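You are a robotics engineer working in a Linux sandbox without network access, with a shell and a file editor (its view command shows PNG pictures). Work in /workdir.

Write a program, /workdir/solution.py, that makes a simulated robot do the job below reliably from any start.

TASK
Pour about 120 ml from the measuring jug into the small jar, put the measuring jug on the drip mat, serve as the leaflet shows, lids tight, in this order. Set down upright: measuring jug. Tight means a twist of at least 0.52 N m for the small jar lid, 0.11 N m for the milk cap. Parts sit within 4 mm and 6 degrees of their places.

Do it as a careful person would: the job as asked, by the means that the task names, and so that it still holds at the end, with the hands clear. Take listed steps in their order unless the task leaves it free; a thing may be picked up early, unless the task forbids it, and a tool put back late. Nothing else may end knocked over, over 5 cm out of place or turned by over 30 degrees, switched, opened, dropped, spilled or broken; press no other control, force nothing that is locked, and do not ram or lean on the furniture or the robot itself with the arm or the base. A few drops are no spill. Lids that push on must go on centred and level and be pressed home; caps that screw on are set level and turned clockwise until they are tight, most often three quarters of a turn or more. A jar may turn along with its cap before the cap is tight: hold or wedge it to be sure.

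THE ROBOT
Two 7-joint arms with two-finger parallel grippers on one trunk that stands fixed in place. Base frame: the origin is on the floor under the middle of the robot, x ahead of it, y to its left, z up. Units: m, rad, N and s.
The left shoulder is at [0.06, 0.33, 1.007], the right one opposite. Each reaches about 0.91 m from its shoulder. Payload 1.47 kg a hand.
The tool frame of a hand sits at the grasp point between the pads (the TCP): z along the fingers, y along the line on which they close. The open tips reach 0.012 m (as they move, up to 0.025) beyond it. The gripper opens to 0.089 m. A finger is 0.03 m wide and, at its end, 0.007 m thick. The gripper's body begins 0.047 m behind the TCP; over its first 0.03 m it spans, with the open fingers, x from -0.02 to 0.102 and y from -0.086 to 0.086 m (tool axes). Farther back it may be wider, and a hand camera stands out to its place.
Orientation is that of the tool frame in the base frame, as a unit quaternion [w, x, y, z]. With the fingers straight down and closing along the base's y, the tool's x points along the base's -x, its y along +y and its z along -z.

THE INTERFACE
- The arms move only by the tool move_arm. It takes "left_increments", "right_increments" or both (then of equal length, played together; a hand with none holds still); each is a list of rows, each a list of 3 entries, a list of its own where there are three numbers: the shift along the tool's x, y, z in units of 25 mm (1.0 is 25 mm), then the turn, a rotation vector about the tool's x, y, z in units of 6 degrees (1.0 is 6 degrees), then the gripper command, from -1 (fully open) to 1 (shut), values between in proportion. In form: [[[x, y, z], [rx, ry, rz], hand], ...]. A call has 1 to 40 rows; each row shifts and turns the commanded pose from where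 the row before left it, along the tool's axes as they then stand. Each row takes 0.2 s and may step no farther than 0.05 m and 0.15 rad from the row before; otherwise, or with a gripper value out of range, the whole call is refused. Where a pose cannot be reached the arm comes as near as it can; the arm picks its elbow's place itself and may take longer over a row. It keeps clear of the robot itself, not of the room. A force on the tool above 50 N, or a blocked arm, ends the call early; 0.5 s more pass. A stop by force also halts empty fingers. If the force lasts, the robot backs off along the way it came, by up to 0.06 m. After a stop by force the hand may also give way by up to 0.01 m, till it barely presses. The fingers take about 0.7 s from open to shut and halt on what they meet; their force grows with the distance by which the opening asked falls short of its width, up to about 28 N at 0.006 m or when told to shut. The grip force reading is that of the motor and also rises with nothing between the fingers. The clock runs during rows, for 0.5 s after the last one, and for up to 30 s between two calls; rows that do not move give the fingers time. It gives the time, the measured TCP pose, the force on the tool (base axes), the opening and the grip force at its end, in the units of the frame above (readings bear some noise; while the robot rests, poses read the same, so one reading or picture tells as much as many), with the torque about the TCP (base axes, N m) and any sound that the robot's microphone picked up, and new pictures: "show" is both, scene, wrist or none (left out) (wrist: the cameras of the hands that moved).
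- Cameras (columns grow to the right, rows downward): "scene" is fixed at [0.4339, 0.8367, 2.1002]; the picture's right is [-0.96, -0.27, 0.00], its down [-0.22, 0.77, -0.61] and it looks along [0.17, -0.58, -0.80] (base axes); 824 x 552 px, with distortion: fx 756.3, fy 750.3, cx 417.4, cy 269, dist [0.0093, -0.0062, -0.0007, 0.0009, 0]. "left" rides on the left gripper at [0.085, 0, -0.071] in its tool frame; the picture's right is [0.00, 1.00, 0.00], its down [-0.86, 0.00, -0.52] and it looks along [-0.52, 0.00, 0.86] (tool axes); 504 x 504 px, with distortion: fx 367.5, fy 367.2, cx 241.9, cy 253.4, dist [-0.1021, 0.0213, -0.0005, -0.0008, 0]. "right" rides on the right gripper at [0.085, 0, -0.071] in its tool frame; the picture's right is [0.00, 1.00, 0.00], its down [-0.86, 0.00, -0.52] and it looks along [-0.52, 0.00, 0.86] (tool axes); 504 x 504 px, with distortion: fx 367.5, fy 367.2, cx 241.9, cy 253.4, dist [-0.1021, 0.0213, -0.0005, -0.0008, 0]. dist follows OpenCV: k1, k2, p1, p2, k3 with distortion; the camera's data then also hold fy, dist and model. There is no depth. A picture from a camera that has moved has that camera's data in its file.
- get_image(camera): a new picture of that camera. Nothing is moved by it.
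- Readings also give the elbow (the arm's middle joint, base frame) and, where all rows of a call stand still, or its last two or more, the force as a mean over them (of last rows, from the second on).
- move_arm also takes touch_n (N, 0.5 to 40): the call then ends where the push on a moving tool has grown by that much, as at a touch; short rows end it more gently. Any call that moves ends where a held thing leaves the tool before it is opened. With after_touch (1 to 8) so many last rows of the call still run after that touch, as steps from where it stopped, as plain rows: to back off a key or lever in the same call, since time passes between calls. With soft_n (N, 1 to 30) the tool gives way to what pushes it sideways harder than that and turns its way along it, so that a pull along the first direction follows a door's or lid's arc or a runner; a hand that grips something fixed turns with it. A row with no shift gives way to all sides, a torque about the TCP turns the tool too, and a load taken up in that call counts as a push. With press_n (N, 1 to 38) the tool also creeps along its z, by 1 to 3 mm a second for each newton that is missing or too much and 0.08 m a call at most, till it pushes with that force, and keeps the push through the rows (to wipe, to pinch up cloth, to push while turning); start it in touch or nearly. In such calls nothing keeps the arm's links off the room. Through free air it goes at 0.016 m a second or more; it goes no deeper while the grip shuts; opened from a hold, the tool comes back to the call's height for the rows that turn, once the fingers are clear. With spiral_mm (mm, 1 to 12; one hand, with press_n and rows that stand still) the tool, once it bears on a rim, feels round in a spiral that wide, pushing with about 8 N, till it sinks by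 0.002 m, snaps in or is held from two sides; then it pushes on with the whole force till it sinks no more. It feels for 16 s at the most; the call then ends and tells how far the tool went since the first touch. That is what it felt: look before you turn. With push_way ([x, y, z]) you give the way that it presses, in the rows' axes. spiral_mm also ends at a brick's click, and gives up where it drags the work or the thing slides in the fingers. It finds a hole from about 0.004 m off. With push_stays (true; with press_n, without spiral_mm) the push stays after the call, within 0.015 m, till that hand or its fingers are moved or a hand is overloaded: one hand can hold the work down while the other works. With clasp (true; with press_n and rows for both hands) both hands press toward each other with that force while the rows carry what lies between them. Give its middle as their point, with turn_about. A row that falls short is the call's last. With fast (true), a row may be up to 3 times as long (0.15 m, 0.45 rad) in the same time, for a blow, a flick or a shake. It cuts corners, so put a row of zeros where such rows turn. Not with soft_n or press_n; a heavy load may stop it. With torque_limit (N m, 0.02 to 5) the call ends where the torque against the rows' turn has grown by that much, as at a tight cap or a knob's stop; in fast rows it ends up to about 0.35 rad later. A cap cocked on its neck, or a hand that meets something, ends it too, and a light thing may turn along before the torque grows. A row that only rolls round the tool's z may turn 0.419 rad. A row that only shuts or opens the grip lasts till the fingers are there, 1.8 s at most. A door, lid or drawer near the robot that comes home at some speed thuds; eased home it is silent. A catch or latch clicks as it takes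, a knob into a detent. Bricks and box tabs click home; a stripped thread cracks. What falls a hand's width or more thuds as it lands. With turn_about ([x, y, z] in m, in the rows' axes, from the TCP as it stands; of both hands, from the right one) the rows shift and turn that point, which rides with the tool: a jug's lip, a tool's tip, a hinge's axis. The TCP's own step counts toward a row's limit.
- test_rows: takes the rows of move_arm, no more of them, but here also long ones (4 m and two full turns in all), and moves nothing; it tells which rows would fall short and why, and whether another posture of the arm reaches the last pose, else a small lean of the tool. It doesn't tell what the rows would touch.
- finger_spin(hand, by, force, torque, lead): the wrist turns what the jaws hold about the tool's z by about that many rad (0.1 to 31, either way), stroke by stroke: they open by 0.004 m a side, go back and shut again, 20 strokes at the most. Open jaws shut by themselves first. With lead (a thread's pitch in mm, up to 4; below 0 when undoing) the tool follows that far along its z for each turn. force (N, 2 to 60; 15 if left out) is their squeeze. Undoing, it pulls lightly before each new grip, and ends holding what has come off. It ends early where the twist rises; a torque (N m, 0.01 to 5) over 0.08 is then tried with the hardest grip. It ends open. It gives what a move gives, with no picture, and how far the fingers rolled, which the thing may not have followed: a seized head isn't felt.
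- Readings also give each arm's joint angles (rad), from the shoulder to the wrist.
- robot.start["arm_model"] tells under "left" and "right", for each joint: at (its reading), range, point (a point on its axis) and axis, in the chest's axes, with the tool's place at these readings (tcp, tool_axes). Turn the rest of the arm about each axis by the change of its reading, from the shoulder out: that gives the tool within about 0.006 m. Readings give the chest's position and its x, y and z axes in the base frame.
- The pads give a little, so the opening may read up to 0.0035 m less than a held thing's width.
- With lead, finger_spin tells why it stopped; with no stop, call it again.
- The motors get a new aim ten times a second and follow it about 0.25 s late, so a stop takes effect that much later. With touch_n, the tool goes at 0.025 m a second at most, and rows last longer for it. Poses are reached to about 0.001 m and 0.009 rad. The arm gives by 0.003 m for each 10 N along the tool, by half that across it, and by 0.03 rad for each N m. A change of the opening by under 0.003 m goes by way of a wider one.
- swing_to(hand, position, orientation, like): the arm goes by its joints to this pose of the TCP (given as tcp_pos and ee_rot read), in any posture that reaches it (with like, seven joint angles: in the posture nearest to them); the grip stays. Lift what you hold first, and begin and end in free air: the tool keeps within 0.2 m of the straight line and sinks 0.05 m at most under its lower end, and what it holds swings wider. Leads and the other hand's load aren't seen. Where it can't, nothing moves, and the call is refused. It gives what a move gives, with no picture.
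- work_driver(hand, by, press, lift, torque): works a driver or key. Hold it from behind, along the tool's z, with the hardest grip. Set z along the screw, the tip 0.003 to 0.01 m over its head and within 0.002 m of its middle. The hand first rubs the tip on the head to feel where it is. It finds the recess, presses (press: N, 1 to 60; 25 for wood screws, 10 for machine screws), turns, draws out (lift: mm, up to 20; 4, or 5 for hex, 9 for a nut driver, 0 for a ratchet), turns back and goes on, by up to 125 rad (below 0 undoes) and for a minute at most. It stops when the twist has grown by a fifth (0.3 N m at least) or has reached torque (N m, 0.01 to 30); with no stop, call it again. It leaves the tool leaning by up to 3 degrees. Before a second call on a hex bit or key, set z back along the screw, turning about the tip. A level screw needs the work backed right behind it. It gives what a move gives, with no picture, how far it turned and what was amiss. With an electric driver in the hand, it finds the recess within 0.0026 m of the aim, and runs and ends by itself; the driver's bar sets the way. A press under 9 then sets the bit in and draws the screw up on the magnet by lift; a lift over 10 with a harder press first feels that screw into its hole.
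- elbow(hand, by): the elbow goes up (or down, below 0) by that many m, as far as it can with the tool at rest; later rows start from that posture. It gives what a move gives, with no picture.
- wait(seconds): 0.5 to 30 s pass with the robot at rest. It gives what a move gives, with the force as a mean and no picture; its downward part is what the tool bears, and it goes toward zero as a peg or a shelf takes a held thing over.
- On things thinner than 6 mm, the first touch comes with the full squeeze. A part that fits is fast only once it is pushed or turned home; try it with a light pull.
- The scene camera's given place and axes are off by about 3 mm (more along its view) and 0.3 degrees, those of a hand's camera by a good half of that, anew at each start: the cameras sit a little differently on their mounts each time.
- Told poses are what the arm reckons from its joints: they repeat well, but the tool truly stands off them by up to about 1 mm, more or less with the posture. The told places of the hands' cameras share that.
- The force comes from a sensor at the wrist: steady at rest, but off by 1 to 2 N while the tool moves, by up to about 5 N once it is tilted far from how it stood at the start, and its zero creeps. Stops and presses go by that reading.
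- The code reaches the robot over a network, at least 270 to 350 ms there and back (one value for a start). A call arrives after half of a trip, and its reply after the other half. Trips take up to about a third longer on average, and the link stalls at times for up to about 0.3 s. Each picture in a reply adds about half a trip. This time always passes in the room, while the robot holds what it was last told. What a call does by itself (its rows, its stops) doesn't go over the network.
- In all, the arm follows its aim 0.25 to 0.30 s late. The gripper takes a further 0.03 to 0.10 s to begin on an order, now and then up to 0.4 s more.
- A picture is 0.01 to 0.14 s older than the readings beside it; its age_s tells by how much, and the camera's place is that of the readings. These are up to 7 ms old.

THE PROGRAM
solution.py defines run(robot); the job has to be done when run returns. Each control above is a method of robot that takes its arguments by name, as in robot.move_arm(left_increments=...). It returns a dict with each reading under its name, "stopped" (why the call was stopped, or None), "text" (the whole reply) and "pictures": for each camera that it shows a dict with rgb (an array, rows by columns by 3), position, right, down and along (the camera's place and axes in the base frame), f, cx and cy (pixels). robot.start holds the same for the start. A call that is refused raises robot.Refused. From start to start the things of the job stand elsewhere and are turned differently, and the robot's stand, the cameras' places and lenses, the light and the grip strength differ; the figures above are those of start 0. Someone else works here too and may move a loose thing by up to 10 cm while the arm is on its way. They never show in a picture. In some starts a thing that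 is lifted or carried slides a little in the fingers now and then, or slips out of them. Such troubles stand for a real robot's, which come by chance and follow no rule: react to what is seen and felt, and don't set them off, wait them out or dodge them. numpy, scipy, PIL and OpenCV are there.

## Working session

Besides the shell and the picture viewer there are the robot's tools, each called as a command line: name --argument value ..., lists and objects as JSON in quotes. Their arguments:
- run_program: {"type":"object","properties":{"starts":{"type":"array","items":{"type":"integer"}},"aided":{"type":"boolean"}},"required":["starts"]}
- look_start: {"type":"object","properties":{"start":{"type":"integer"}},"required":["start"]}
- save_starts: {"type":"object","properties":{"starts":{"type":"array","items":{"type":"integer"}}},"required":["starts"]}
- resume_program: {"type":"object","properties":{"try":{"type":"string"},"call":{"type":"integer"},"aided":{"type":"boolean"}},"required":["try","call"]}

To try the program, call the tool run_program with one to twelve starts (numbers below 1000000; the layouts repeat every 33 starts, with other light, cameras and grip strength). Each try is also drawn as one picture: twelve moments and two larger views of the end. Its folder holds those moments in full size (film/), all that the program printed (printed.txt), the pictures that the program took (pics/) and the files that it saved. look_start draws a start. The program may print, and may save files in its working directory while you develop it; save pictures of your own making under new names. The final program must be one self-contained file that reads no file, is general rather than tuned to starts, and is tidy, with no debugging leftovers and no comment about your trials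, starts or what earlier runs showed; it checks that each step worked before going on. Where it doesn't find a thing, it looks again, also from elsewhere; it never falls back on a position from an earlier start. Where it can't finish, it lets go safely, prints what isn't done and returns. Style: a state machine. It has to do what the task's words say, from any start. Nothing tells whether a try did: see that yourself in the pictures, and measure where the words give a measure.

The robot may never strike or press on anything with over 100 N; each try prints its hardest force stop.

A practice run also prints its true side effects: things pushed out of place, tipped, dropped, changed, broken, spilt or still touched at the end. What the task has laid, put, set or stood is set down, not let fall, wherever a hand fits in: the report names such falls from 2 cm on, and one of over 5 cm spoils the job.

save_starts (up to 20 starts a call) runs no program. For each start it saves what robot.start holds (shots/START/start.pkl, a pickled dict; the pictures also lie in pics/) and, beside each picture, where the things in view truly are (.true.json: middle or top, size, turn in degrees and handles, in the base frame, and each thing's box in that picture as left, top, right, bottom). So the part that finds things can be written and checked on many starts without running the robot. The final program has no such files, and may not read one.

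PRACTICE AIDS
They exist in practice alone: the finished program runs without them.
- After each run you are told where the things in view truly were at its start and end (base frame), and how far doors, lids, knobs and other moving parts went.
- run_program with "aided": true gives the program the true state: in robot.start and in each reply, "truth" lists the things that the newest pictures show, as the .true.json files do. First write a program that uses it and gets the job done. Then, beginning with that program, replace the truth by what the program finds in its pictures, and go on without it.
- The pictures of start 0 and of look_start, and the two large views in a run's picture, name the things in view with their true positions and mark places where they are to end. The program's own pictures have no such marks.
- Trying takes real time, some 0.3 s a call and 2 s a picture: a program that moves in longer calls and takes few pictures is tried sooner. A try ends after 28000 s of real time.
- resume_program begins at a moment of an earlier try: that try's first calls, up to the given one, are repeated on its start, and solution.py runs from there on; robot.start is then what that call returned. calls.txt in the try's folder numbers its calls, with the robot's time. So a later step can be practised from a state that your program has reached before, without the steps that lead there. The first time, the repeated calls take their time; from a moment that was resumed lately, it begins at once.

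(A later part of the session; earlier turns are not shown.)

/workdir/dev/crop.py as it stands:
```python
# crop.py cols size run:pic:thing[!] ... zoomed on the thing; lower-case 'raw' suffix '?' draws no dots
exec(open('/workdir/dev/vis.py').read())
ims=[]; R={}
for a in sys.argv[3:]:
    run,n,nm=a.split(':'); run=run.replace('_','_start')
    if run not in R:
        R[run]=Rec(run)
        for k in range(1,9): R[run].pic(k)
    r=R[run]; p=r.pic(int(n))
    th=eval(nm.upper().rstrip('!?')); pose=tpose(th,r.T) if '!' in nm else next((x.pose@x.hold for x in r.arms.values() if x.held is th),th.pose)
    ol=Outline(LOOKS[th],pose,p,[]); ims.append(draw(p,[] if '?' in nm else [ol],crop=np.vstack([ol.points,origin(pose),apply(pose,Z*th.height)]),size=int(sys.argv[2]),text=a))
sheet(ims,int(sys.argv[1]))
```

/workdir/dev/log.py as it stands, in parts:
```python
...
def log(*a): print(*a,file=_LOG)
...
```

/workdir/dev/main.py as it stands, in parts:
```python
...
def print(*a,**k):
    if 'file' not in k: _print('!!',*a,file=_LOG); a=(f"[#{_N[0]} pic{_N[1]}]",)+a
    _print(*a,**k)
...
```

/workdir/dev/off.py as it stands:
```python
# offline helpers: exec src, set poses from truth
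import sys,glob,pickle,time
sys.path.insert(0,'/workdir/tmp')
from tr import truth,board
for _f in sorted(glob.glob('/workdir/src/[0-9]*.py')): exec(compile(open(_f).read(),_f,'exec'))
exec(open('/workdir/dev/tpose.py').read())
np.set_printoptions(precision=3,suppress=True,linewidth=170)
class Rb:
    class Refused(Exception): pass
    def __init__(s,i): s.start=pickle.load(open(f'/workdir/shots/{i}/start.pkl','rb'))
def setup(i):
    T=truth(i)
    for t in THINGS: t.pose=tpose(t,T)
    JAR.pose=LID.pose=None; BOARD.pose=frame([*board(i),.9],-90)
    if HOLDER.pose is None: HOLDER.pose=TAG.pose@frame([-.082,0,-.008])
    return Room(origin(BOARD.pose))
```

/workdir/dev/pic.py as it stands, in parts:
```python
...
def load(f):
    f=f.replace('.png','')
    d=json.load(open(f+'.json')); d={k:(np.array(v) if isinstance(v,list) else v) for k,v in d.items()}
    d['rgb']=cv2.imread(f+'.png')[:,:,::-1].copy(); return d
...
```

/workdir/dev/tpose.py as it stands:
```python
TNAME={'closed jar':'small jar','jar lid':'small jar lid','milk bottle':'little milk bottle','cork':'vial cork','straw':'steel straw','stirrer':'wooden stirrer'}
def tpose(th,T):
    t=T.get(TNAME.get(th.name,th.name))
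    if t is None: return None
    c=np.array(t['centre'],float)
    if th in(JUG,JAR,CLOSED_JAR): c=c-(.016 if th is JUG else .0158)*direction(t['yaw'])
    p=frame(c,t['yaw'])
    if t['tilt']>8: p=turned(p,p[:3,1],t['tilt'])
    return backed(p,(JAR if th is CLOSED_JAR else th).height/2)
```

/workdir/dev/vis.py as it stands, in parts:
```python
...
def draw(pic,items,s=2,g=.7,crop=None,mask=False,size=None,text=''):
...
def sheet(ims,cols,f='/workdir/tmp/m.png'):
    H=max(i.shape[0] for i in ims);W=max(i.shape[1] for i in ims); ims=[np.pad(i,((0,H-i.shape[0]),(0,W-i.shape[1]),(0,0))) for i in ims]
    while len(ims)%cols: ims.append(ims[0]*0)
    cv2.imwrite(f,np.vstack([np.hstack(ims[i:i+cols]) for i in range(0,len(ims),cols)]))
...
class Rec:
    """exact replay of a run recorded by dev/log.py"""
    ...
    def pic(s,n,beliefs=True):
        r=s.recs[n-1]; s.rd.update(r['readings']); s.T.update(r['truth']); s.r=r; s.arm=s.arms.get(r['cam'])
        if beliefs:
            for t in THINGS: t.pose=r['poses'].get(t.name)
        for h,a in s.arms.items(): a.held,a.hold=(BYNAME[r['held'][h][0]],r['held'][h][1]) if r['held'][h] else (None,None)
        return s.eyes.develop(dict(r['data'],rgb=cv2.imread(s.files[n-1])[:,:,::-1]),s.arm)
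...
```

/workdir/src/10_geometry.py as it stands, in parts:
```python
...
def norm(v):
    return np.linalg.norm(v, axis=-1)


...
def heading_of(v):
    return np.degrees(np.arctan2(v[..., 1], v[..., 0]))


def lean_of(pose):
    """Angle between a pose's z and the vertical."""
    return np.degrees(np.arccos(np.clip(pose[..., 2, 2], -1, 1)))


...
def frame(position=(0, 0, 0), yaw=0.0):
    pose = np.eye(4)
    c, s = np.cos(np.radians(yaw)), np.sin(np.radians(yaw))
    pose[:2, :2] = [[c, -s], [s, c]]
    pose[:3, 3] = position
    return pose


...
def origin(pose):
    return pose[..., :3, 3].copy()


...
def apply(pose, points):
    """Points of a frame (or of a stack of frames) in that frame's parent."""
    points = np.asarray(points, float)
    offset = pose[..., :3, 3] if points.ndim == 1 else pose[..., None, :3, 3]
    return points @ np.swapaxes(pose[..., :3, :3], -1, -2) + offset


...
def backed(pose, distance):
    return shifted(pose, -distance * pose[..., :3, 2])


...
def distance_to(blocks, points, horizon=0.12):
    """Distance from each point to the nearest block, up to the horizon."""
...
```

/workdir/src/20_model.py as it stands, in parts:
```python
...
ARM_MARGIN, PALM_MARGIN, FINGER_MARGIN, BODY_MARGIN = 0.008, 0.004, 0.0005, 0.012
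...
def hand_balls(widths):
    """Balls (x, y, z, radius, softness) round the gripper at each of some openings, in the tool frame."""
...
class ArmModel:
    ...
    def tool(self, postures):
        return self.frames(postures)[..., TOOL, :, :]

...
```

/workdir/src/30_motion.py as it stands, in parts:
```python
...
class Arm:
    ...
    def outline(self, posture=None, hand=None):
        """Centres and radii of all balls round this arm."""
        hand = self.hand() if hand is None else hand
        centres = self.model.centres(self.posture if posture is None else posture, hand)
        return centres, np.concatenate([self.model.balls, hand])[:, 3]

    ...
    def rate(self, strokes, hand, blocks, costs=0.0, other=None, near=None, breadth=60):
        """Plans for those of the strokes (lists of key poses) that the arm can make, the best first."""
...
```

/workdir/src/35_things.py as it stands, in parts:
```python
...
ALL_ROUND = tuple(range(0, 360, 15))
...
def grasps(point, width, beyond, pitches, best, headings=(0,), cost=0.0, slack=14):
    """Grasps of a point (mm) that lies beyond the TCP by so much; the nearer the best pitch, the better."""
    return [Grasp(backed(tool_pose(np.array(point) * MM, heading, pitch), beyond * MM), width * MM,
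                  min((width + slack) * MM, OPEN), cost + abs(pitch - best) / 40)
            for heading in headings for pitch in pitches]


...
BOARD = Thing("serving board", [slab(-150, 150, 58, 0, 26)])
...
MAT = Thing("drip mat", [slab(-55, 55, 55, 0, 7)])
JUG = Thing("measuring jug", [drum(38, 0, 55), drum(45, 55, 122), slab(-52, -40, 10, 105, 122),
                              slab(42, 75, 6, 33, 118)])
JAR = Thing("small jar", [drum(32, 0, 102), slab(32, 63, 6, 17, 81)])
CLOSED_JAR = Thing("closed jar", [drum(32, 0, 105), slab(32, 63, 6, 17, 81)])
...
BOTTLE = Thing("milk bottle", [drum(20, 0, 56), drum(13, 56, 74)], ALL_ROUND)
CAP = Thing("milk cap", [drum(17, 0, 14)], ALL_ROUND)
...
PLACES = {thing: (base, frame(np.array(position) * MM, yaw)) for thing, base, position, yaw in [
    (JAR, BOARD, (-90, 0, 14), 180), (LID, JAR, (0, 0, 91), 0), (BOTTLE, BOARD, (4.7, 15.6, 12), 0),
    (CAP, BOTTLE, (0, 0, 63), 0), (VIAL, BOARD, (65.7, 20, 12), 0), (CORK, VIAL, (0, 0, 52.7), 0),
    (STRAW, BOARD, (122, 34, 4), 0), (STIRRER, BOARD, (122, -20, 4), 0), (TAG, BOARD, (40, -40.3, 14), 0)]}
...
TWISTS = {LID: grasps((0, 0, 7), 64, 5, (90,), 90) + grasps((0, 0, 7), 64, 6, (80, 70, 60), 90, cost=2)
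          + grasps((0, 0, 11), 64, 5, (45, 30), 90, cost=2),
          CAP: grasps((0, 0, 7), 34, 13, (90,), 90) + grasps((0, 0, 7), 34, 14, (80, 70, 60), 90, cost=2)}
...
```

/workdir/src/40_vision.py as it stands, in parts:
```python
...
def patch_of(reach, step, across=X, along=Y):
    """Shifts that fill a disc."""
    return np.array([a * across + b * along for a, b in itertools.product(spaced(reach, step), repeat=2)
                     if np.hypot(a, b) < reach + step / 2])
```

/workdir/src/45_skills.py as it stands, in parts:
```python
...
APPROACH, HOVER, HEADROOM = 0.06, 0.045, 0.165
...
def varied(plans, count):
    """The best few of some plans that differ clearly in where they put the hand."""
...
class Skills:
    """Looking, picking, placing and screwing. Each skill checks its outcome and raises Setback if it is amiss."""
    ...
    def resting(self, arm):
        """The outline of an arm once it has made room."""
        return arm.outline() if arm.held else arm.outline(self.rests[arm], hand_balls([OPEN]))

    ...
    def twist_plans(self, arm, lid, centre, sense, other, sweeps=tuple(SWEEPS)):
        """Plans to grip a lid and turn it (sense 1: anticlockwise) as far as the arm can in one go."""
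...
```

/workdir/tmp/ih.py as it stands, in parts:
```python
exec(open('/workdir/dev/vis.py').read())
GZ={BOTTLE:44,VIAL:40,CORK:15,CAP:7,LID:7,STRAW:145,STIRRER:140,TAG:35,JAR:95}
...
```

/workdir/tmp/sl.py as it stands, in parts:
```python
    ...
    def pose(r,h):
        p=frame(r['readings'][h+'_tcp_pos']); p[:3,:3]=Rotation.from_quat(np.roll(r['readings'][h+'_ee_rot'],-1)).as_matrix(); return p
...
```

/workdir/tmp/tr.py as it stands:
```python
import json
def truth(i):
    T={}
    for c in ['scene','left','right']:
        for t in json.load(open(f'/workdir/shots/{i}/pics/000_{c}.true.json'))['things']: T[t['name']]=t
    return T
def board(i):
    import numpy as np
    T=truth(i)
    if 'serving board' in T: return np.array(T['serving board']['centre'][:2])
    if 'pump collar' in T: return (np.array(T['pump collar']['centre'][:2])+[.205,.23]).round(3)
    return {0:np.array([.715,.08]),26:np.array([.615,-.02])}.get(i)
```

```bash
cd /workdir && cat > tmp/cnt.py <<'EOF'
import glob,sys,re
for d in sorted(glob.glob('/workdir/runs/'+sys.argv[1])):
    out=[]; 
    for l in open(d+'/log.txt'):
        if l.startswith('PIC') and 'insert/hover/look_in_hand' in l: out.append([None,0]); last=''
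        elif 'INHAND' in l and out and out[-1][0] is None: out[-1][0]=l.split(' l0')[0].split()[-1]
        elif l.startswith('#'):
            c=l.split()[3]
            if c.endswith('insert/lower') and not last.endswith('insert/lower'): out[-1][1]+=1
            last=c
    print(d.split('start')[-1],*[f'{a}:{b}' for a,b in out])
EOF
python tmp/cnt.py '013*'; grep -A22 "PIC 79 " runs/013_start50/log.txt | cut -c1-170; python - <<'EOF'
import pickle
r=pickle.load(open('/workdir/runs/013_start50/rec/079.pkl','rb'))
print(r['truth']['wooden stirrer']); print(r['truth']['serving board'])
EOF
```

```text
114 jar:1 lid:1 bottle:1 cap:1 vial:1 cork:1 straw:1 stirrer:1 tag:0
33 jar:1 lid:1 bottle:16 bottle:16 bottle:1 bottle:1 cap:0 cap:0 cap:1 cap:16 cap:16 cap:16 cap:16
50 jar:1 lid:1 bottle:1 cap:1 vial:1 cork:1 straw:1 stirrer:16 stirrer:16 stirrer:16 stirrer:16 stirrer:16 stirrer:16 stirrer:16
68 jar:1 lid:1 bottle:1 cap:1 vial:1 cork:0 cork:16 cork:16
71 jar:1 lid:1 bottle:1 cap:1 vial:1 cork:1 straw:1 stirrer:1 stirrer:16 stirrer:16 stirrer:16 stirrer:16 stirrer:16 stirrer:16
72 jar:1 lid:1 bottle:1 cap:1 vial:16 cork:0 cork:0 cork:0
85
88 jar:1 lid:1 bottle:16 bottle:16 bottle:16 bottle:1 cap:0 cap:0 cap:0 cap:1
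PIC 79 left seat/insert/look_in_hand 
   INHAND stirrer l0.65 n224 moved[-10.   -0.5   2.6] [0.8 1.8 0.1] err(-2.8,7.0,-7.0) lean2.0/2 was(0.3,1.5,-1.6) lean0.1/2
   TRACK serving board l0.77 c0.70 n688 moved[-0.1  0.5 -0. ] err(0.4,1.2,-0.6) yaw-0.0 lean0.2/0
#444 813.2 l seat/insert/move n3 [0.5488,0.204,1.0812] [0.7,-1.1,0.7] [0.15,0.1,-0.02] 0.0135 27.6 y-59.8  
#445 814.5 l seat/insert/settle n0 [0.5487,0.2042,1.0814] [0.9,-1.1,0.9] [0.17,0.13,-0.03] 0.0135 28.5 y-59.8  
#446 817.0 l seat/insert/lower n16 touch_n=4 [0.5487,0.2042,1.0724] [0.9,-1.4,1.5] [0.2,0.08,-0.01] 0.0135 27.9 y-59.9 the force on the tool changed by as much as was ask
#447 818.5 l seat/insert/lower n11 touch_n=4 [0.5487,0.2043,1.0724] [1.0,-1.2,1.4] [0.16,0.09,-0.02] 0.0135 28.0 y-59.9 the force on the tool changed by as much as was as
#448 820.0 l seat/insert/move n3 [0.5485,0.204,1.0809] [0.8,-1.1,0.8] [0.16,0.12,-0.03] 0.0135 27.6 y-59.8  
#449 821.1 l seat/insert/move n1 [0.5498,0.2053,1.0806] [1.0,-1.3,0.7] [0.2,0.14,-0.02] 0.0135 28.1 y-59.8  
#450 822.4 l seat/insert/settle n0 [0.5498,0.2051,1.0807] [1.1,-1.3,0.7] [0.2,0.16,-0.03] 0.0135 27.8 y-59.8  
#451 823.5 l seat/insert/move n1 [0.5495,0.2039,1.0806] [1.1,-1.2,0.9] [0.17,0.16,-0.04] 0.0135 27.5 y-59.8  
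#452 825.9 l seat/insert/lower n15 touch_n=4 [0.5498,0.2041,1.0724] [0.9,-1.4,1.3] [0.19,0.11,-0.02] 0.0135 28.1 y-59.8 the force on the tool changed by as much as was as
#453 827.4 l seat/insert/lower n11 touch_n=4 [0.5498,0.2041,1.0724] [1.4,-1.4,1.5] [0.2,0.13,-0.02] 0.0135 27.6 y-59.9 the force on the tool changed by as much as was ask
#454 828.9 l seat/insert/move n3 [0.5493,0.2042,1.0807] [1.2,-1.2,0.9] [0.19,0.17,-0.03] 0.0135 28.3 y-59.8  
#455 830.0 l seat/insert/move n1 [0.5498,0.2052,1.0805] [1.0,-1.4,0.8] [0.21,0.14,-0.02] 0.0135 27.8 y-59.8  
#456 831.1 l seat/insert/move n1 [0.5499,0.2052,1.0815] [1.0,-1.3,1.0] [0.2,0.15,-0.03] 0.0135 27.6 y-59.8  
#457 833.6 l seat/insert/lower n16 touch_n=4 [0.5492,0.2057,1.0727] [1.0,-1.3,1.3] [0.17,0.1,-0.03] 0.0135 28.2 y-59.9 the force on the tool changed by as much as was ask
#458 835.1 l seat/insert/lower n11 touch_n=4 [0.5492,0.2058,1.0726] [1.2,-1.4,1.4] [0.2,0.12,-0.03] 0.0135 27.8 y-59.9 the force on the tool changed by as much as was ask
#459 836.6 l seat/insert/move n3 [0.5497,0.2044,1.0803] [0.9,-1.0,0.4] [0.14,0.12,-0.03] 0.0135 27.9 y-59.9  
#460 837.7 l seat/insert/move n1 [0.5477,0.2055,1.0814] [0.9,-1.4,0.8] [0.22,0.14,-0.02] 0.0135 28.1 y-59.9  
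#461 839.0 l seat/insert/settle n0 [0.5477,0.2053,1.0812] [0.8,-1.8,0.8] [0.27,0.12,-0.01] 0.0135 27.9 y-59.8  
#462 840.1 l seat/insert/move n1 [0.5489,0.2048,1.0809] [0.8,-1.4,1.0] [0.23,0.14,-0.02] 0.0135 27.5 y-59.8  
#463 842.5 l seat/insert/lower n15 touch_n=4 [0.5482,0.2054,1.0723] [0.9,-1.4,1.4] [0.24,0.18,-0.03] 0.0135 27.5 y-59.9 the force on the tool changed by as much as was as
{'name': 'wooden stirrer', 'centre': [0.546, 0.207, 1.01], 'size': [0.014, 0.014, 0.15], 'yaw': -44.0, 'tilt': 2, 'foot_top_z': [0.935, 1.085]}
{'name': 'serving board', 'centre': [0.566, 0.33, 0.913], 'size': [0.3, 0.116, 0.026], 'yaw': -90.0, 'tilt': 0, 'foot_top_z': [0.9, 0.926]}
```

```bash
cd /workdir && cat > tmp/hole.py <<'EOF'
exec(open('/workdir/dev/vis.py').read())
ims=[];R={}
for a in sys.argv[1:]:
    run,n=a.split(':'); run=run.replace('_','_start')
    if run not in R:
        R[run]=Rec(run)
        for k in range(1,9): R[run].pic(k)
    r=R[run]; p=r.pic(int(n)); arm=next(x for x in r.arms.values() if x.held); th=arm.held; base,place=PLACES[th]
    c=origin(base.pose@place); c[2]=base.pose[2,3]+base.height; s=max(th.radius*1.5,.022)
    ims.append(draw(p,[],crop=c+patch_of(s,s/2),size=250,text=a,g=.6))
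sheet(ims,6)
EOF
python tmp/hole.py 013_50:78 013_50:79 013_71:108 013_71:109 013_114:84 013_114:85 013_50:74 013_50:75 013_114:72 013_114:73 013_114:76 013_114:77 013_68:60 013_68:61 013_114:41 013_114:42 013_114:66 013_114:67
```

```text
(no output)
```

View /workdir/tmp/m.png

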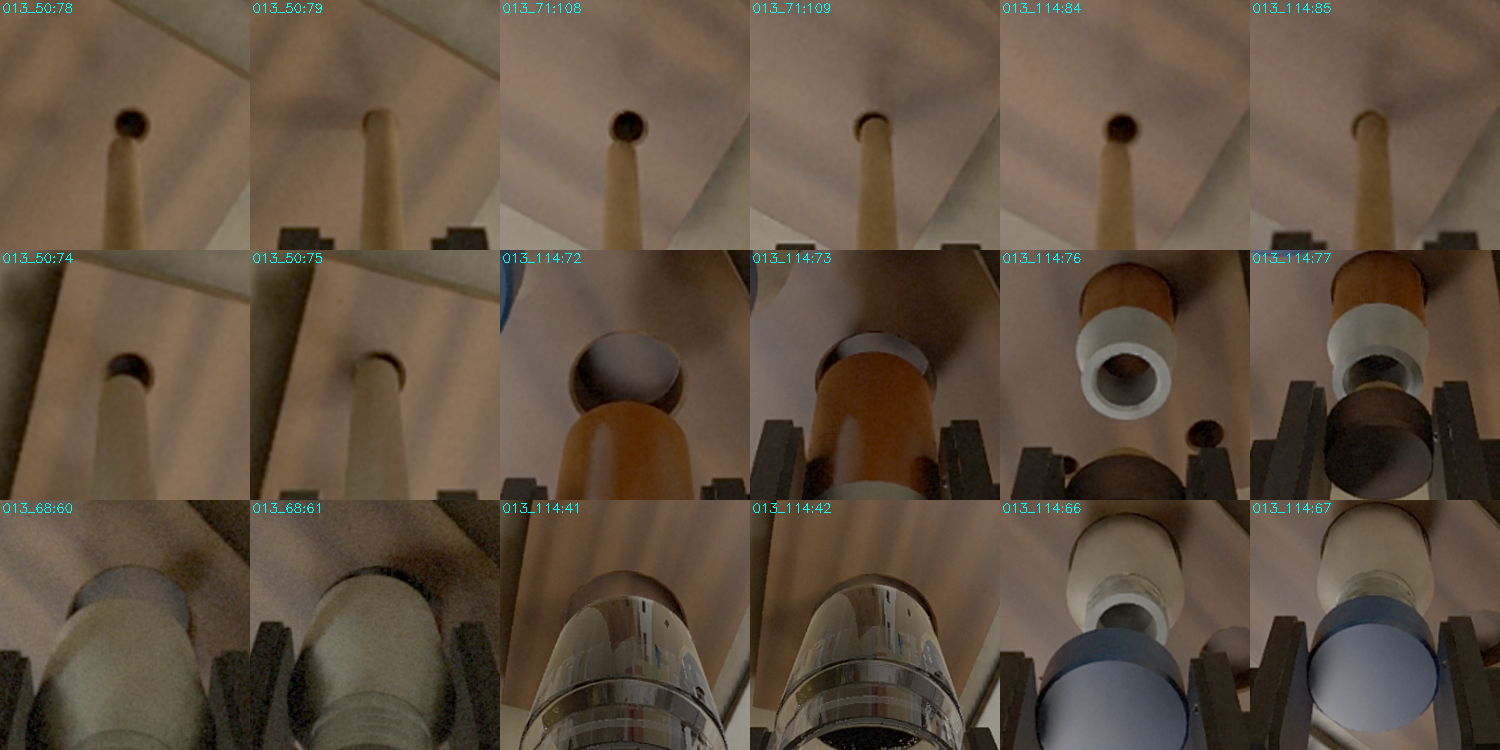

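```bash
cd /workdir
for s in 71 114 50; do grep -A1 "PIC.*release" runs/013_start$s/log.txt | grep -B1 "TRACK st" | grep -v "^--" | cut -c1-120; done; grep -B3 "TRACK drip" runs/013_start{114,85,68,71}/log.txt | grep "PIC\|TRACK drip" | cut -c10-140 | head -14; grep "PIC.*close_on" runs/013_start114/log.txt | tail -3; grep -A3 "PIC.*close_on" runs/013_start114/log.txt | grep "TRACK order"; grep -B1 "INHAND order" runs/013_start114/log.txt | cut -c1-200
```

```text
PIC 106 right seat_straw/seat/release 
   TRACK straw l0.76 c0.03 n207 moved[ 0.1 -0.2 -0. ] err(0.2,1.0,-0.0) lean0.4/0
PIC 110 right seat_stirrer/seat/release 
   TRACK stirrer l0.42 c0.17 n182 moved[-0.1  0.1 -0. ] err(2.4,3.0,-0.0) lean0.5/3
PIC 133 right put_aside/set_down/release 
   TRACK stirrer l0.24 c0.45 n196 moved[-4.5 -2.5  0. ] err(39.6,58.3,69.0) lean0.0/89
PIC 82 right seat_straw/seat/release 
   TRACK straw l0.68 c0.45 n192 moved[ 0.2 -0.3 -0. ] err(-0.5,-0.3,-0.0) lean0.2/0
PIC 86 right seat_stirrer/seat/release 
   TRACK stirrer l0.52 c0.12 n190 moved[ 0.  -0.1  0. ] err(0.2,-0.3,-0.0) lean1.7/2
PIC 76 left seat_straw/seat/release 
   TRACK straw l0.72 c0.45 n189 moved[ 0.  0. -0.] err(1.4,0.6,-0.0) lean0.2/0
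PIC 99 left put_aside/set_down/release 
   TRACK stirrer l0.19 c0.44 n160 moved[-2.7 12.6 -0. ] err(-7.1,-37.4,69.0) lean0.0/89
start114/log.txt-PIC 32 right set_down/hover/look_in_hand 
start114/log.txt:   TRACK drip mat l0.21 c0.07 n248 moved[ 3.2 -1.3  0. ] err(1.3,-0.8,0.2) yaw87.4 lean0.0/0
start114/log.txt-PIC 35 right set_down/hover/look_in_hand 
start114/log.txt:   TRACK drip mat l0.29 c0.05 n276 moved[12.  -6.3 -0. ] err(11.4,-5.3,0.6) yaw92.4 lean0.1/0
start114/log.txt-PIC 38 right set_down/hover/look_in_hand 
start114/log.txt:   TRACK drip mat l0.25 c0.09 n259 moved[-0.  -0.3  0. ] err(-0.1,0.4,0.7) yaw89.3 lean0.1/0
start114/log.txt-PIC 91 left recover/overview/look_at 
start114/log.txt:   TRACK drip mat l0.82 c0.62 n121 moved[-1.3 -0.5 -0. ] err(-1.3,-0.0,0.7) yaw90.2 lean0.1/0
start114/log.txt-PIC 94 left recover/overview/look_at 
start114/log.txt:   TRACK drip mat l0.76 c0.60 n121 moved[-0.5 -0.3 -0. ] err(-0.6,0.1,0.7) yaw90.6 lean0.1/0
start85/log.txt-PIC 38 left set_down/hover/look_in_hand 
start85/log.txt:   TRACK drip mat l0.29 c0.09 n263 moved[11.3 -3.4  0. ] err(11.7,-4.0,0.6) yaw93.4 lean0.1/0
start85/log.txt-PIC 41 left set_down/hover/look_in_hand 
start85/log.txt:   TRACK drip mat l0.33 c0.09 n263 moved[10.5 -4.   0. ] err(10.8,-4.2,1.0) yaw93.1 lean0.1/0
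PIC 79 right fetch/pick/close_on 
PIC 83 right fetch/pick/close_on 
PIC 87 right fetch/pick/close_on 
   TRACK order tag l0.73 c0.53 n322 moved[-0.9  1.3  0. ] err(-0.8,1.3,-0.2) yaw1.9 lean0.2/0
PIC 88 right insert/hover/look_in_hand 
   INHAND order tag l0.81 n314 moved[14.4 -0.6 12.4] [-1.  16.8 -0.2] err(-0.4,9.2,-13.9) yaw-0.3 lean17.0/0 was(-0.3,1.4,-0.6) yaw-0.2 lean0.5/0
--
PIC 95 right set_down/hover/look_in_hand 
   INHAND order tag l0.82 n192 moved[-21.2   0.2   1.2] [  0.9 -12.6  -1.5] err(10.5,0.1,-11.2) yaw-0.7 lean12.7/17 was(-5.1,0.2,-15.6) yaw1.0 lean0.1/17
```

```bash
cd /workdir && python dev/crop.py 5 300 013_114:32:mat 013_85:38:mat 013_114:87:tag 013_114:88:tag 013_114:89:tag! 013_114:83:stirrer? 013_114:84:stirrer? 013_114:86:stirrer 013_71:110:stirrer 013_71:112:stirrer!?; grep -A8 "PIC 109 " runs/013_start71/log.txt | cut -c1-170;  grep -A10 "PIC 85 " runs/013_start114/log.txt | cut -c1-170
```

```text
PIC 109 right seat/insert/look_in_hand 
   INHAND stirrer l0.70 n282 moved[0.  0.1 0.2] [ 0.1 -0.1 -0. ] err(-0.8,1.2,-0.5) lean0.3/1 was(-0.8,1.2,-0.3) lean0.2/1
   TRACK serving board l0.88 c0.58 n1075 moved[-0.7  0.5 -0. ] err(-1.3,1.5,-0.5) yaw-0.0 lean0.2/0
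#601 1115.2 r seat/insert/move n2 [0.5931,0.0076,1.0765] [-0.5,-0.3,-0.5] [0.03,-0.07,0.02] 0.0134 27.5 y30.0  
#602 1116.5 r seat/insert/settle n0 [0.5931,0.0077,1.0766] [-0.4,-0.2,-0.5] [0.02,-0.06,0.02] 0.0134 27.9 y30.0  
#603 1117.5 r seat/insert/move n1 [0.5926,0.0088,1.0764] [-0.7,-0.2,-0.7] [0.02,-0.09,0.02] 0.0134 27.4 y30.0  
#604 1121.6 r seat/insert/lower n15 touch_n=4 [0.5928,0.0086,1.0511] [-0.4,-0.4,-0.1] [-0.02,-0.11,0.01] 0.0134 27.6 y30.0 the force on the tool changed by as much as was
#605 1122.9 r seat/release/grip n1 [0.5927,0.0086,1.0511] [-0.6,-0.2,-0.5] [0.01,-0.1,0.01] 0.0285 0.1 y30.0  
#606 1125.2 r release/withdraw/move n7 [0.5789,0.0017,1.109] [-0.3,-0.2,-0.6] [0.02,-0.06,0.02] 0.0285 0.1 y30.0  
PIC 85 right seat/insert/look_in_hand 
   INHAND stirrer l0.66 n279 moved[0.3 0.1 0.4] [ 0.3 -0.  -0. ] err(0.7,-0.0,-1.0) lean0.9/2 was(0.7,-0.1,-0.7) lean0.6/2
   TRACK serving board l0.78 c0.64 n1190 moved[-0.1 -0.2 -0.4] err(0.4,-0.6,-1.7) yaw-0.2 lean0.5/0
#485 892.1 r seat/insert/move n2 [0.5914,0.0069,1.0743] [0.2,-0.5,-0.2] [0.06,0.03,0.02] 0.0135 28.4 y29.9  
#486 893.5 r seat/insert/settle n0 [0.5914,0.0069,1.0745] [0.1,-0.8,0.2] [0.1,0.02,0.03] 0.0135 28.6 y29.9  
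#487 894.5 r seat/insert/move n1 [0.5914,0.0069,1.0745] [0.1,-0.7,0.1] [0.09,0.01,0.03] 0.0135 27.5 y29.9  
#488 898.6 r seat/insert/lower n16 touch_n=4 [0.592,0.0072,1.0507] [0.2,-0.7,0.8] [0.07,0.01,0.02] 0.0135 27.5 y29.9 the force on the tool changed by as much as was asked
#489 900.3 r seat/insert/lower n4 touch_n=4 [0.5919,0.0073,1.0507] [0.3,-0.5,0.6] [0.06,0.02,0.03] 0.0135 27.8 y29.9 the force on the tool changed by as much as was asked
#490 901.5 r seat/release/grip n1 [0.5919,0.0073,1.0506] [0.4,-0.4,-0.2] [0.05,0.04,0.03] 0.028 0.0 y29.9  
#491 903.6 r release/withdraw/move n6 [0.5773,-0.0011,1.108] [0.1,-0.5,0.4] [0.04,0.04,0.01] 0.028 0.1 y29.9  
#492 905.0 r seat/release/settle n0 [0.5776,-0.0011,1.1078] [0.0,-0.7,-0.1] [0.08,0.0,0.02] 0.028 0.0 y29.9  
```

View /workdir/tmp/m.png

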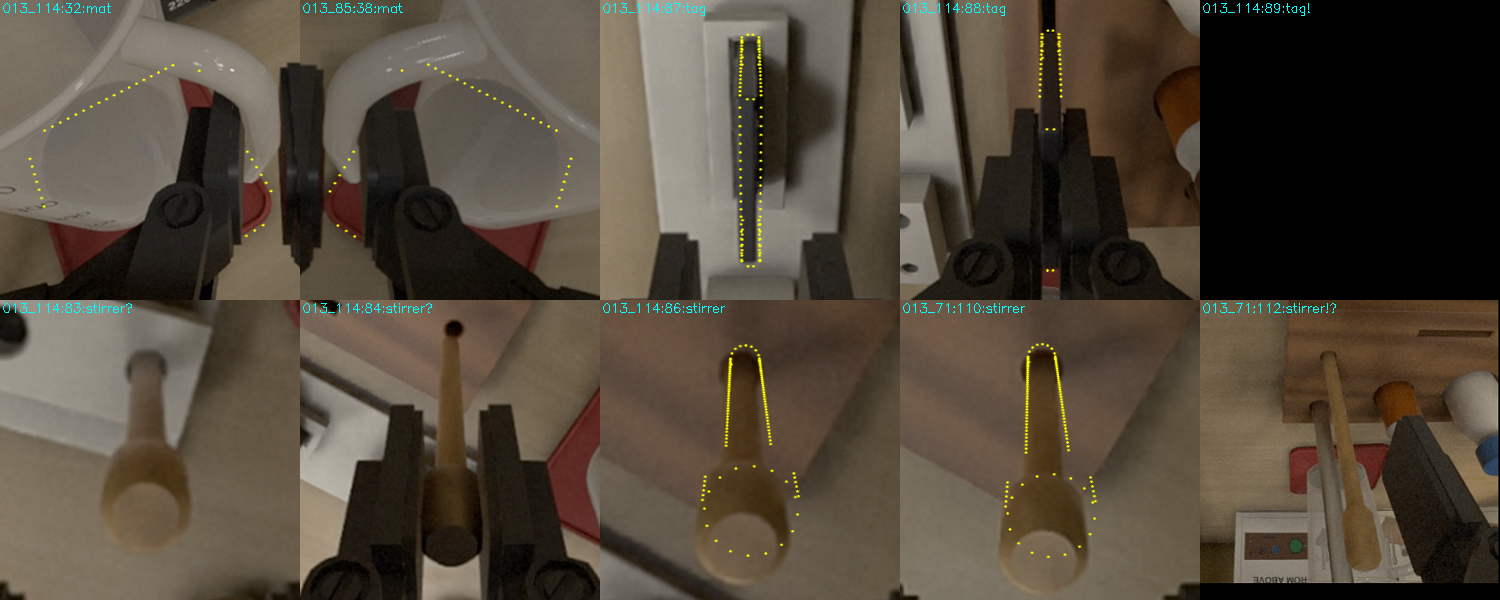

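```bash
cd /workdir && sed -n 1,48p src/20_model.py; cat dev/off.py; cat dev/mock.py dev/mock2.sh
```

```text
# ----------------------------------------------------------------------------------------- the arms' model

OPEN = 0.089
LINK_OFFSETS = np.array([[0, 0, 0], [0, 0, 0], [0, 0, 0.293], [0.0525, 0, 0], [-0.0775, 0, 0.3425], [0, 0, 0],
                         [-0.076, 0, 0.097], [0, 0, 0.150]])
TOOL = 7
ELBOW_STRAIGHT = 0.40
# Capsules round the left arm (the right one is its mirror image): link, one end, other end, radius.
ARM_CAPSULES = [
    (0, (0, 0, -0.11), (0, 0, 0), 0.055), (1, (0, -0.085, 0), (0, -0.08, 0.11), 0.05),
    (2, (0, 0, -0.18), (0, 0, -0.06), 0.05), (3, (0, -0.005, 0), (0, 0.085, 0), 0.05),
    (3, (-0.06, 0.07, 0.06), (-0.0775, 0, 0.11), 0.047), (4, (0, 0, -0.19), (0, 0, -0.14), 0.046),
    (4, (0, 0.04, -0.1), (0, 0.07, -0.06), 0.035), (4, (0, 0.07, -0.03), (0, 0.06, 0), 0.04),
    (5, (0, 0.025, 0), (0, -0.012, 0), 0.044), (5, (-0.038, 0, 0), (-0.038, 0, 0), 0.04),
    (5, (-0.076, 0, 0), (-0.076, 0, 0.075), 0.043)]
PALM_BALLS = [(0, 0, -0.14, 0.04), (0, 0, -0.11, 0.038), (0, -0.025, -0.072, 0.027), (0, 0.025, -0.072, 0.027),
              (0.09, 0, -0.083, 0.02), (0.06, 0, -0.11, 0.012), (-0.055, 0, -0.115, 0.018), (-0.055, 0, -0.09, 0.018),
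              (0, 0.05, -0.135, 0.012), (0, -0.05, -0.135, 0.012)]
# Balls round one finger: across it, out from its pad, back from its tip, radius.
FINGER_BALLS = [(x, 0.004, back, 0.0045) for x in (-0.011, 0, 0.011) for back in (0.0045, 0.015)] + [
    (0, 0.007, 0.019, 0.006), (-0.009, 0.007, 0.028, 0.0075), (0.009, 0.007, 0.028, 0.0075),
    (-0.006, 0.018, 0.042, 0.012), (0.006, 0.018, 0.042, 0.012), (0, 0.03, 0.058, 0.012)]
ARM_MARGIN, PALM_MARGIN, FINGER_MARGIN, BODY_MARGIN = 0.008, 0.004, 0.0005, 0.012
# The joints lag unevenly in a swing, so at full speed the arm strays from its planned way by up to this much.
SWING_MARGIN = 0.025


def tip_reach(width):
    """How far the finger tips stand beyond the TCP at an opening."""
    return np.sqrt(0.055 ** 2 - (width / 2 - 0.009) ** 2) - 0.030


def hand_balls(widths):
    """Balls (x, y, z, radius, softness) round the gripper at each of some openings, in the tool frame."""
    balls = [(x, y, z, r + PALM_MARGIN, 0.008) for x, y, z, r in PALM_BALLS]
    for width, side in itertools.product(widths, (-1, 1)):
        balls += [(x, side * (width / 2 + out), tip_reach(width) - back, r + FINGER_MARGIN, 0.003)
                  for x, out, back, r in FINGER_BALLS]
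    return np.array(balls)


def joint_turns(angles, about_y):
    c, s = np.cos(angles), np.sin(angles)
    i, j, fixed = (2, 0, 1) if about_y else (0, 1, 2)
    turns = np.zeros(np.shape(angles) + (3, 3))
    turns[..., i, i], turns[..., i, j], turns[..., j, i], turns[..., j, j] = c, -s, s, c
    turns[..., fixed, fixed] = 1
# offline helpers: exec src, set poses from truth
import sys,glob,pickle,time
sys.path.insert(0,'/workdir/tmp')
from tr import truth,board
for _f in sorted(glob.glob('/workdir/src/[0-9]*.py')): exec(compile(open(_f).read(),_f,'exec'))
exec(open('/workdir/dev/tpose.py').read())
np.set_printoptions(precision=3,suppress=True,linewidth=170)
class Rb:
    class Refused(Exception): pass
    def __init__(s,i): s.start=pickle.load(open(f'/workdir/shots/{i}/start.pkl','rb'))
def setup(i):
    T=truth(i)
    for t in THINGS: t.pose=tpose(t,T)
    JAR.pose=LID.pose=None; BOARD.pose=frame([*board(i),.9],-90)
    if HOLDER.pose is None: HOLDER.pose=TAG.pose@frame([-.082,0,-.008])
    return Room(origin(BOARD.pose))
# kinematic stand-in (no contacts, perfect eyes): planning failures and exceptions offline. usage: mock.py "range(33)" [v]
exec(open('/workdir/dev/off.py').read())
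import traceback; RETRIES=2
V=len(sys.argv)>2
class Mock:
    class Refused(Exception): pass
    def __init__(s,n):
        s.start=pickle.load(open(f'/workdir/shots/{n%33}/start.pkl','rb')); s.r=dict(s.start); s.r['stopped']=None
        s.m={h:ArmModel(s.start['arm_model'][h],1.0071*Z) for h in('left','right')}
    def set(s,h,q):
        if not np.isfinite(s.m[h].strain(q)) and not (np.isfinite(q).all() and (q>s.m[h].low).all() and (q<s.m[h].high).all()): raise Setback('MOCK lost '+'/'.join(f.name for f in traceback.extract_stack()[-9:-4]))
        p=s.m[h].tool(q); s.r.update({h+'_joint angles':q,h+'_tcp_pos':origin(p).round(4).tolist(),h+'_ee_rot':np.roll(Rotation.from_matrix(p[:3,:3]).as_quat(),1)}); return dict(s.r)
    def swing_to(s,hand,position,orientation,like): s.r['time_s']+=1.5+abs(np.array(like)-s.r[hand+'_joint angles']).max(); s.r['stopped']=None; return s.set(hand,np.array(like))
    def wait(s,seconds): s.r['time_s']+=seconds+.35; return dict(s.r)
    def move_arm(s,turn_about=(0,0,0),**k):
        h='left' if 'left_increments' in k else 'right'; q=np.array(s.r[h+'_joint angles']); p=s.m[h].tool(q)@frame(turn_about); P=[]
        assert 0<len(k[h+'_increments'])<=40
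        for d,w,g in k[h+'_increments']:
            assert norm(np.array(w))*6<8.59 and norm(np.array(d))<2
            m=frame(np.array(d)*.025); m[:3,:3]=spin(np.radians(w)*6); p=p@m; P.append(p@frame(-np.array(turn_about)))
        if g<1: s.r[h+'_width']=(1-g)/2*.089; s.r[h+'_moment']=[0,0,0]
        s.r[h+'_grasp_force']=28; s.r['time_s']+=.85+.2*len(P); s.r['stopped']='torque' if k.get('torque_limit',0)>.2 else None
        if 'torque_limit' in k or 'push_stays' in k: s.r[h+'_moment']=[0,0,.8]
        return s.set(h,s.m[h].track(q[None],np.array([P]))[0,-1])
def squeeze(arm,thing,grasp): arm.grip(0); arm.robot.r[arm.name+'_width']=arm.readings[arm.name+'_width']=grasp.width
class M:
    def __init__(s,p): s.pose=p; s.quality=s.lines=.8; s.handle_seen=True; s.length=500
class Eyes:
    def __init__(s,*a): pass
    def shoot(s,arm=None): return 1
    def find(s,t,p,near=None): return M(TRUE[t] if near is None else t.pose) if TRUE[t] is not None or near is not None else None
    def track(s,t,p,pose): return M(pose)
    def in_hand(s,a,p): return a.hold
    def correct_aims(s,*a): pass
    def surfaces(s,p): return np.exp(-(FILLINGS-np.interp(J.tilt,[63,64,67,70,72,74,76,78,80,88],[-20,2,24,52,72,86,99,108,116,140]))**2)
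_pick=Skills.pick
def pick(s,t,c):
    a=_pick(s,t,c); TXT.append(f'{t.name.split()[-1]}:{a.name[0]}{np.degrees(np.arctan2(-a.pose[2,2],a.pose[2,0])):.0f}/{c[0].cost:.0f}'); return a
Skills.pick=pick
_rt=Arm.route; RT=[]
def rt(s,*a):
    t0=time.process_time(); r=_rt(s,*a); RT.append((a[-1],0 if r is None else len(r),time.process_time()-t0))
    if V and r is None and a[-1]>30:
        hand=s.hand(); print('FAIL',s.name,s.posture,a[0],origin(s.pose),origin(s.model.tool(a[0])),yaw_of(s.pose),yaw_of(s.model.tool(a[0])),a[2])
        floor=np.minimum(s.gaps(np.array([s.posture,a[0]]),hand,a[1]).min(0)-.002,0)
        for q in s.posture,a[0]:
            E,c=s.exits(q,hand,a[1],floor); C,rad=s.outline(E,hand)
            print(' exits',len(E),'room',((distance_to(a[1],C)-rad).min(1)*1000).round(),'arm',((distance_to_balls(*s.other.outline(),C)-rad-BODY_MARGIN).min(1)*1000).round())
        from collections import Counter; K=Counter(); _sc=Arm.swing_cost
        def sc(s,q0,q1,hand,bl,floor):
            c=_sc(s,q0,q1,hand,bl,floor)
            sh=np.linspace(0,1,30)[:,None]; Q=q0+sh*(q1-q0); C,rad=s.outline(Q,hand); m=.025*np.sqrt(4*sh*(1-sh))
            G=np.array([distance_to(bl,C)-rad-m,distance_to_balls(*s.other.outline(),C)-rad-BODY_MARGIN-m,s.gaps(Q,hand,bl)])-floor; k,t,b=np.unravel_index(G.argmin(),G.shape)
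            K[('ok',round(c)) if np.isfinite(c) else f"{'room arm self'.split()[k]} b{b-len(s.model.balls)} s{t//10} {C[t,b].round(1)}"]+=1; return c
        Arm.swing_cost=sc; r=_rt(s,*a); Arm.swing_cost=_sc; print(' stops',r is not None,K.most_common(8),sum(K.values()))
        raise KeyError
    return r
Arm.route=rt
_ct=Skills.come_to_twist
def ct(s,*a):
    t=_ct(s,*a); TXT.append(f'[{t.arm.name[0]}{t.sense*t.sweep:.0f}'+(f'@{180-lean_of(t.start):.0f}' if lean_of(t.start)<179 else '')+'h'*(len(a)>2)+']'); return t
Skills.come_to_twist=ct
FALL=pickle.load(open('/workdir/dev/fallen.pkl','rb')) if glob.glob('/workdir/dev/fallen.pkl') else {}
for n in eval(sys.argv[1]):
    setup(n%33); TRUE={t:FALL.get((n%33,t.name),t.pose) for t in THINGS}; TXT=[]; RT=[]; t0=time.process_time()
    for t in THINGS: t.pose=t.base=None
    r=Mock(n); J=Job(r); _print=print; print=lambda *a:TXT.append('\n   !'+' '.join(map(str,a))) if 'served' not in a[0] else 0
    try: J.run()
    except Exception: TXT.append(traceback.format_exc()[-900:]*('KeyError\n' not in traceback.format_exc()))
    print=_print; print(n,f"{r.r['time_s']:.0f}s cpu{time.process_time()-t0:.0f} rt{sum(x[2] for x in RT):.0f}/{len(RT)} big{sum(x[0]>30 for x in RT)} fail{sum(x[0]>30 and not x[1] for x in RT)}",*[x for i,x in enumerate(TXT) if x[:1]!='\n' or x not in TXT[:i]],flush=True)
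#!/bin/bash
cd /workdir; export OMP_NUM_THREADS=1 OPENBLAS_NUM_THREADS=1
(python dev/mock.py "list($1)[::2]" > tmp/a.txt 2>&1 & python dev/mock.py "list($1)[1::2]" > tmp/b.txt 2>&1; wait); cat tmp/a.txt tmp/b.txt | sed 's/Not done: \([a-z ]*\),.*/ND \1/'
```

```bash
cd /workdir && cat > tmp/bh.py <<'EOF'
exec(open('/workdir/dev/off.py').read())
TWISTS[CAP]=grasps((0,0,7),34,13,(90,),90)+grasps((0,0,7),34,14,(80,70,60,105,120),90,cost=1)+grasps((0,0,11),34,13,(45,30),90,cost=1)
HB=grasps((0,0,36),40,15,(5,12,20,30),20,slack=20)
for n in eval(sys.argv[1]):
    room=setup(n); S=Skills(Rb(n)); S.room=room
    JUG.pose=MAT.pose@frame(yaw=180); CLOSED_JAR.pose=BOARD.pose@PLACES[JAR][1]; BOTTLE.pose=BOARD.pose@PLACES[BOTTLE][1]; CAP.pose=BOTTLE.pose@PLACES[CAP][1]
    place=origin(BOTTLE.pose); options=list(itertools.product(HB,ALL_ROUND)); t0=time.time()
    tools = np.array([frame(place, yaw) @ grasp.tool for grasp, yaw in options]); strokes = np.stack([backed(tools, APPROACH), tools], 1)
    hand, blocks = hand_balls([HB[0].opening, HB[0].width]), room.blocks(BOTTLE,CAP); found=[]
    for sweep, arm in itertools.product((70, 30), S.arms):
        for twist in varied(S.twist_plans(arm, CAP, CAP.middle, -1, S.resting(arm.other), [sweep]),12):
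            space = twist.space(hand_balls([twist.grasp.opening]))
            for plan in arm.other.rate(strokes, hand, blocks, [g.cost for g,_ in options], space, breadth=20)[:1]:
                g,y=options[plan.index]; found.append((round(plan.cost+twist.cost,1),round(plan.cost,1),arm.other.name[0],y,round(lean_of(g.tool)-90),'tw',sweep,round(180-lean_of(twist.grasp.tool)),round(heading_of(twist.stroke[1][:3,0]))))
    print(n,origin(BOARD.pose)[:2],len(found),*[' '.join(map(str,f))+' |' for f in sorted(found)[:2]],round(time.time()-t0),flush=True)
EOF
export OMP_NUM_THREADS=1; python tmp/bh.py "range(0,16,2)" > tmp/a.txt & python tmp/bh.py "[1,3,5,7,17,19,22,28]"; wait; cat tmp/a.txt
```

```text
1 [0.565 0.18 ] 0 1
3 [0.715 0.18 ] 0 0
5 [0.615 0.13 ] 0 1
7 [0.615 0.08 ] 0 1
17 [0.565 0.33 ] 0 1
19 [0.615 0.23 ] 0 1
22 [0.615 0.18 ] 0 1
28 [0.715 0.13 ] 0 0
0 [0.715 0.08 ] 0 0
2 [0.615 0.03 ] 0 1
4 [0.615 0.08 ] 0 1
6 [0.665 0.18 ] 0 1
8 [0.715 0.18 ] 0 0
10 [0.615 0.18 ] 0 1
12 [0.615 0.08 ] 0 1
14 [0.715 0.18 ] 0 0
```

```bash
cd /workdir && sed -i 's/^TWISTS\[CAP\]=.*/TWISTS[CAP]=grasps((0,0,7),34,15,(90,),90)+grasps((0,0,8),34,15,(80,70,60,105,120),90,cost=1)+grasps((0,0,13),34,13,(45,30),90,cost=1); BODY_MARGIN=.004/; s/(0,0,36)/(0,0,34)/' tmp/bh.py && export OMP_NUM_THREADS=1; python tmp/bh.py "range(0,16,2)" > tmp/a.txt & python tmp/bh.py "[1,3,5,7,17,19,22,28]"; wait; cat tmp/a.txt
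```

```text
1 [0.565 0.18 ] 0 1
3 [0.715 0.18 ] 0 1
5 [0.615 0.13 ] 0 1
7 [0.615 0.08 ] 0 1
17 [0.565 0.33 ] 0 1
19 [0.615 0.23 ] 0 1
22 [0.615 0.18 ] 0 1
28 [0.715 0.13 ] 0 1
0 [0.715 0.08 ] 0 0
2 [0.615 0.03 ] 0 1
4 [0.615 0.08 ] 0 1
6 [0.665 0.18 ] 0 1
8 [0.715 0.18 ] 0 0
10 [0.615 0.18 ] 0 1
12 [0.615 0.08 ] 0 1
14 [0.715 0.18 ] 0 0
```

```bash
cd /workdir && cat >> tmp/bh.py <<'EOF'
    for a in S.arms:
        print(a.name,[(options[p.index][1],round(lean_of(options[p.index][0].tool)-90),round(p.cost,1)) for p in a.rate(strokes,hand,blocks,0.,S.resting(a.other))][:14])
        print('  tw',[(round(180-lean_of(t.grasp.tool)),round(heading_of(t.stroke[1][:3,0])),round(t.cost,1)) for t in varied(S.twist_plans(a, CAP, CAP.middle, -1, S.resting(a.other), [30]),12)])
    print((distance_to(blocks,apply(tools[24:48:3],hand[:,:3]))-hand[:,3]).min(1))
EOF
python tmp/bh.py "[5]" | sed 's/np.float64//g'
```

```text
5 [0.615 0.13 ] 0 1
left [(75, 30, (4.0)), (0, 30, (4.5))]
  tw [(0, -105, (4.5)), (0, -60, (4.6)), (0, -15, (4.7)), (0, 60, (4.9)), (0, 105, (5.0)), (0, -150, (5.1)), (0, 150, (5.2))]
right [(90, 30, (3.1)), (75, 30, (3.9)), (105, 30, (4.0)), (0, 30, (4.4))]
  tw [(20, 60, (6.3)), (30, -90, (6.9)), (45, 105, (7.1)), (45, 30, (9.2))]
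[-0.014 -0.015 -0.034 -0.026 -0.024 -0.026 -0.05  -0.032]
```

```bash
cd /workdir && cat > tmp/bh.py <<'EOF'
exec(open('/workdir/dev/off.py').read())
TWISTS[CAP]=grasps((0,0,7),34,15,(90,),90)+grasps((0,0,8),34,16,(80,70,60,105,120),90,cost=1)+grasps((0,0,14),34,14,(45,30,135),90,cost=1); BODY_MARGIN=float(sys.argv[2])
HB=grasps((0,0,33),40,17,(18,22,26,30),20,slack=20)
for n in eval(sys.argv[1]):
    room=setup(n); S=Skills(Rb(n)); S.room=room
    JUG.pose=MAT.pose@frame(yaw=180); CLOSED_JAR.pose=BOARD.pose@PLACES[JAR][1]; BOTTLE.pose=BOARD.pose@PLACES[BOTTLE][1]; CAP.pose=BOTTLE.pose@PLACES[CAP][1]
    place=origin(BOTTLE.pose); options=list(itertools.product(HB,ALL_ROUND)); t0=time.time()
    tools = np.array([frame(place, yaw) @ grasp.tool for grasp, yaw in options]); strokes = np.stack([backed(tools, APPROACH), tools], 1)
    hand, blocks = hand_balls([HB[0].opening, HB[0].width]), room.blocks(BOTTLE,CAP); found=[]; c=0
    for arm in S.arms:
        for plan in arm.rate(strokes, hand, blocks, [g.cost for g,_ in options], S.resting(arm.other))[:10]:
            c+=1
            for twist in S.twist_plans(arm.other, CAP, CAP.middle, -1, arm.outline(plan.last,hand_balls([.04])), [70,30])[:1]:
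                g,y=options[plan.index]; found.append((round(plan.cost+twist.cost,1),round(plan.cost,1),arm.name[0],y,round(lean_of(g.tool)-90),'tw',twist.sweep,round(np.degrees(np.arctan2(-twist.grasp.tool[2,2],twist.grasp.tool[2,0]))),round(heading_of(twist.stroke[1][:3,0]))))
    print(n,origin(BOARD.pose)[:2],c,len(found),*[' '.join(map(str,f))+' |' for f in sorted(found)[:2]],round(time.time()-t0),flush=True)
EOF
export OMP_NUM_THREADS=1; python tmp/bh.py "range(0,16,2)" .006 > tmp/a.txt & python tmp/bh.py "[1,3,5,7,17,19,22,28]" .006; wait; cat tmp/a.txt
```

```text
1 [0.565 0.18 ] 0 0 0
3 [0.715 0.18 ] 0 0 0
5 [0.615 0.13 ] 6 0 1
7 [0.615 0.08 ] 9 0 1
17 [0.565 0.33 ] 1 0 0
19 [0.615 0.23 ] 9 0 1
22 [0.615 0.18 ] 1 0 0
28 [0.715 0.13 ] 0 0 0
0 [0.715 0.08 ] 0 0 0
2 [0.615 0.03 ] 0 0 0
4 [0.615 0.08 ] 4 0 1
6 [0.665 0.18 ] 8 0 1
8 [0.715 0.18 ] 0 0 0
10 [0.615 0.18 ] 1 0 0
12 [0.615 0.08 ] 0 0 0
14 [0.715 0.18 ] 0 0 0
```

```bash
cd /workdir; cat > tmp/mv.py <<'EOF'
import glob,pickle,sys,numpy as np
for d in sorted(glob.glob('/workdir/runs/'+sys.argv[1])):
    last={}; out=[]; touched={}
    for i,f in enumerate(sorted(glob.glob(d+'/rec/[0-9]*.pkl')),1):
        r=pickle.load(open(f,'rb'))
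        for n,t in r['truth'].items():
            c=np.array(t['centre']); low=t['foot_top_z'][0]<.91
            if n in last and low and last[n][1] and np.linalg.norm(c-last[n][0])>.004: out.append(f"{n}:{last[n][2]}-{i}:{np.linalg.norm(c-last[n][0])*1e3:.0f}mm({r['ctx'].split('/')[-1]})")
            last[n]=(c,low,i)
    print(d.split('/')[-1],*out[:7])
EOF
python tmp/mv.py '01[23]*'
```

```text
Traceback (most recent call last):
  File "/workdir/tmp/mv.py", line 7, in <module>
    c=np.array(t['centre']); low=t['foot_top_z'][0]<.91
                                 ~^^^^^^^^^^^^^^
KeyError: 'foot_top_z'
```

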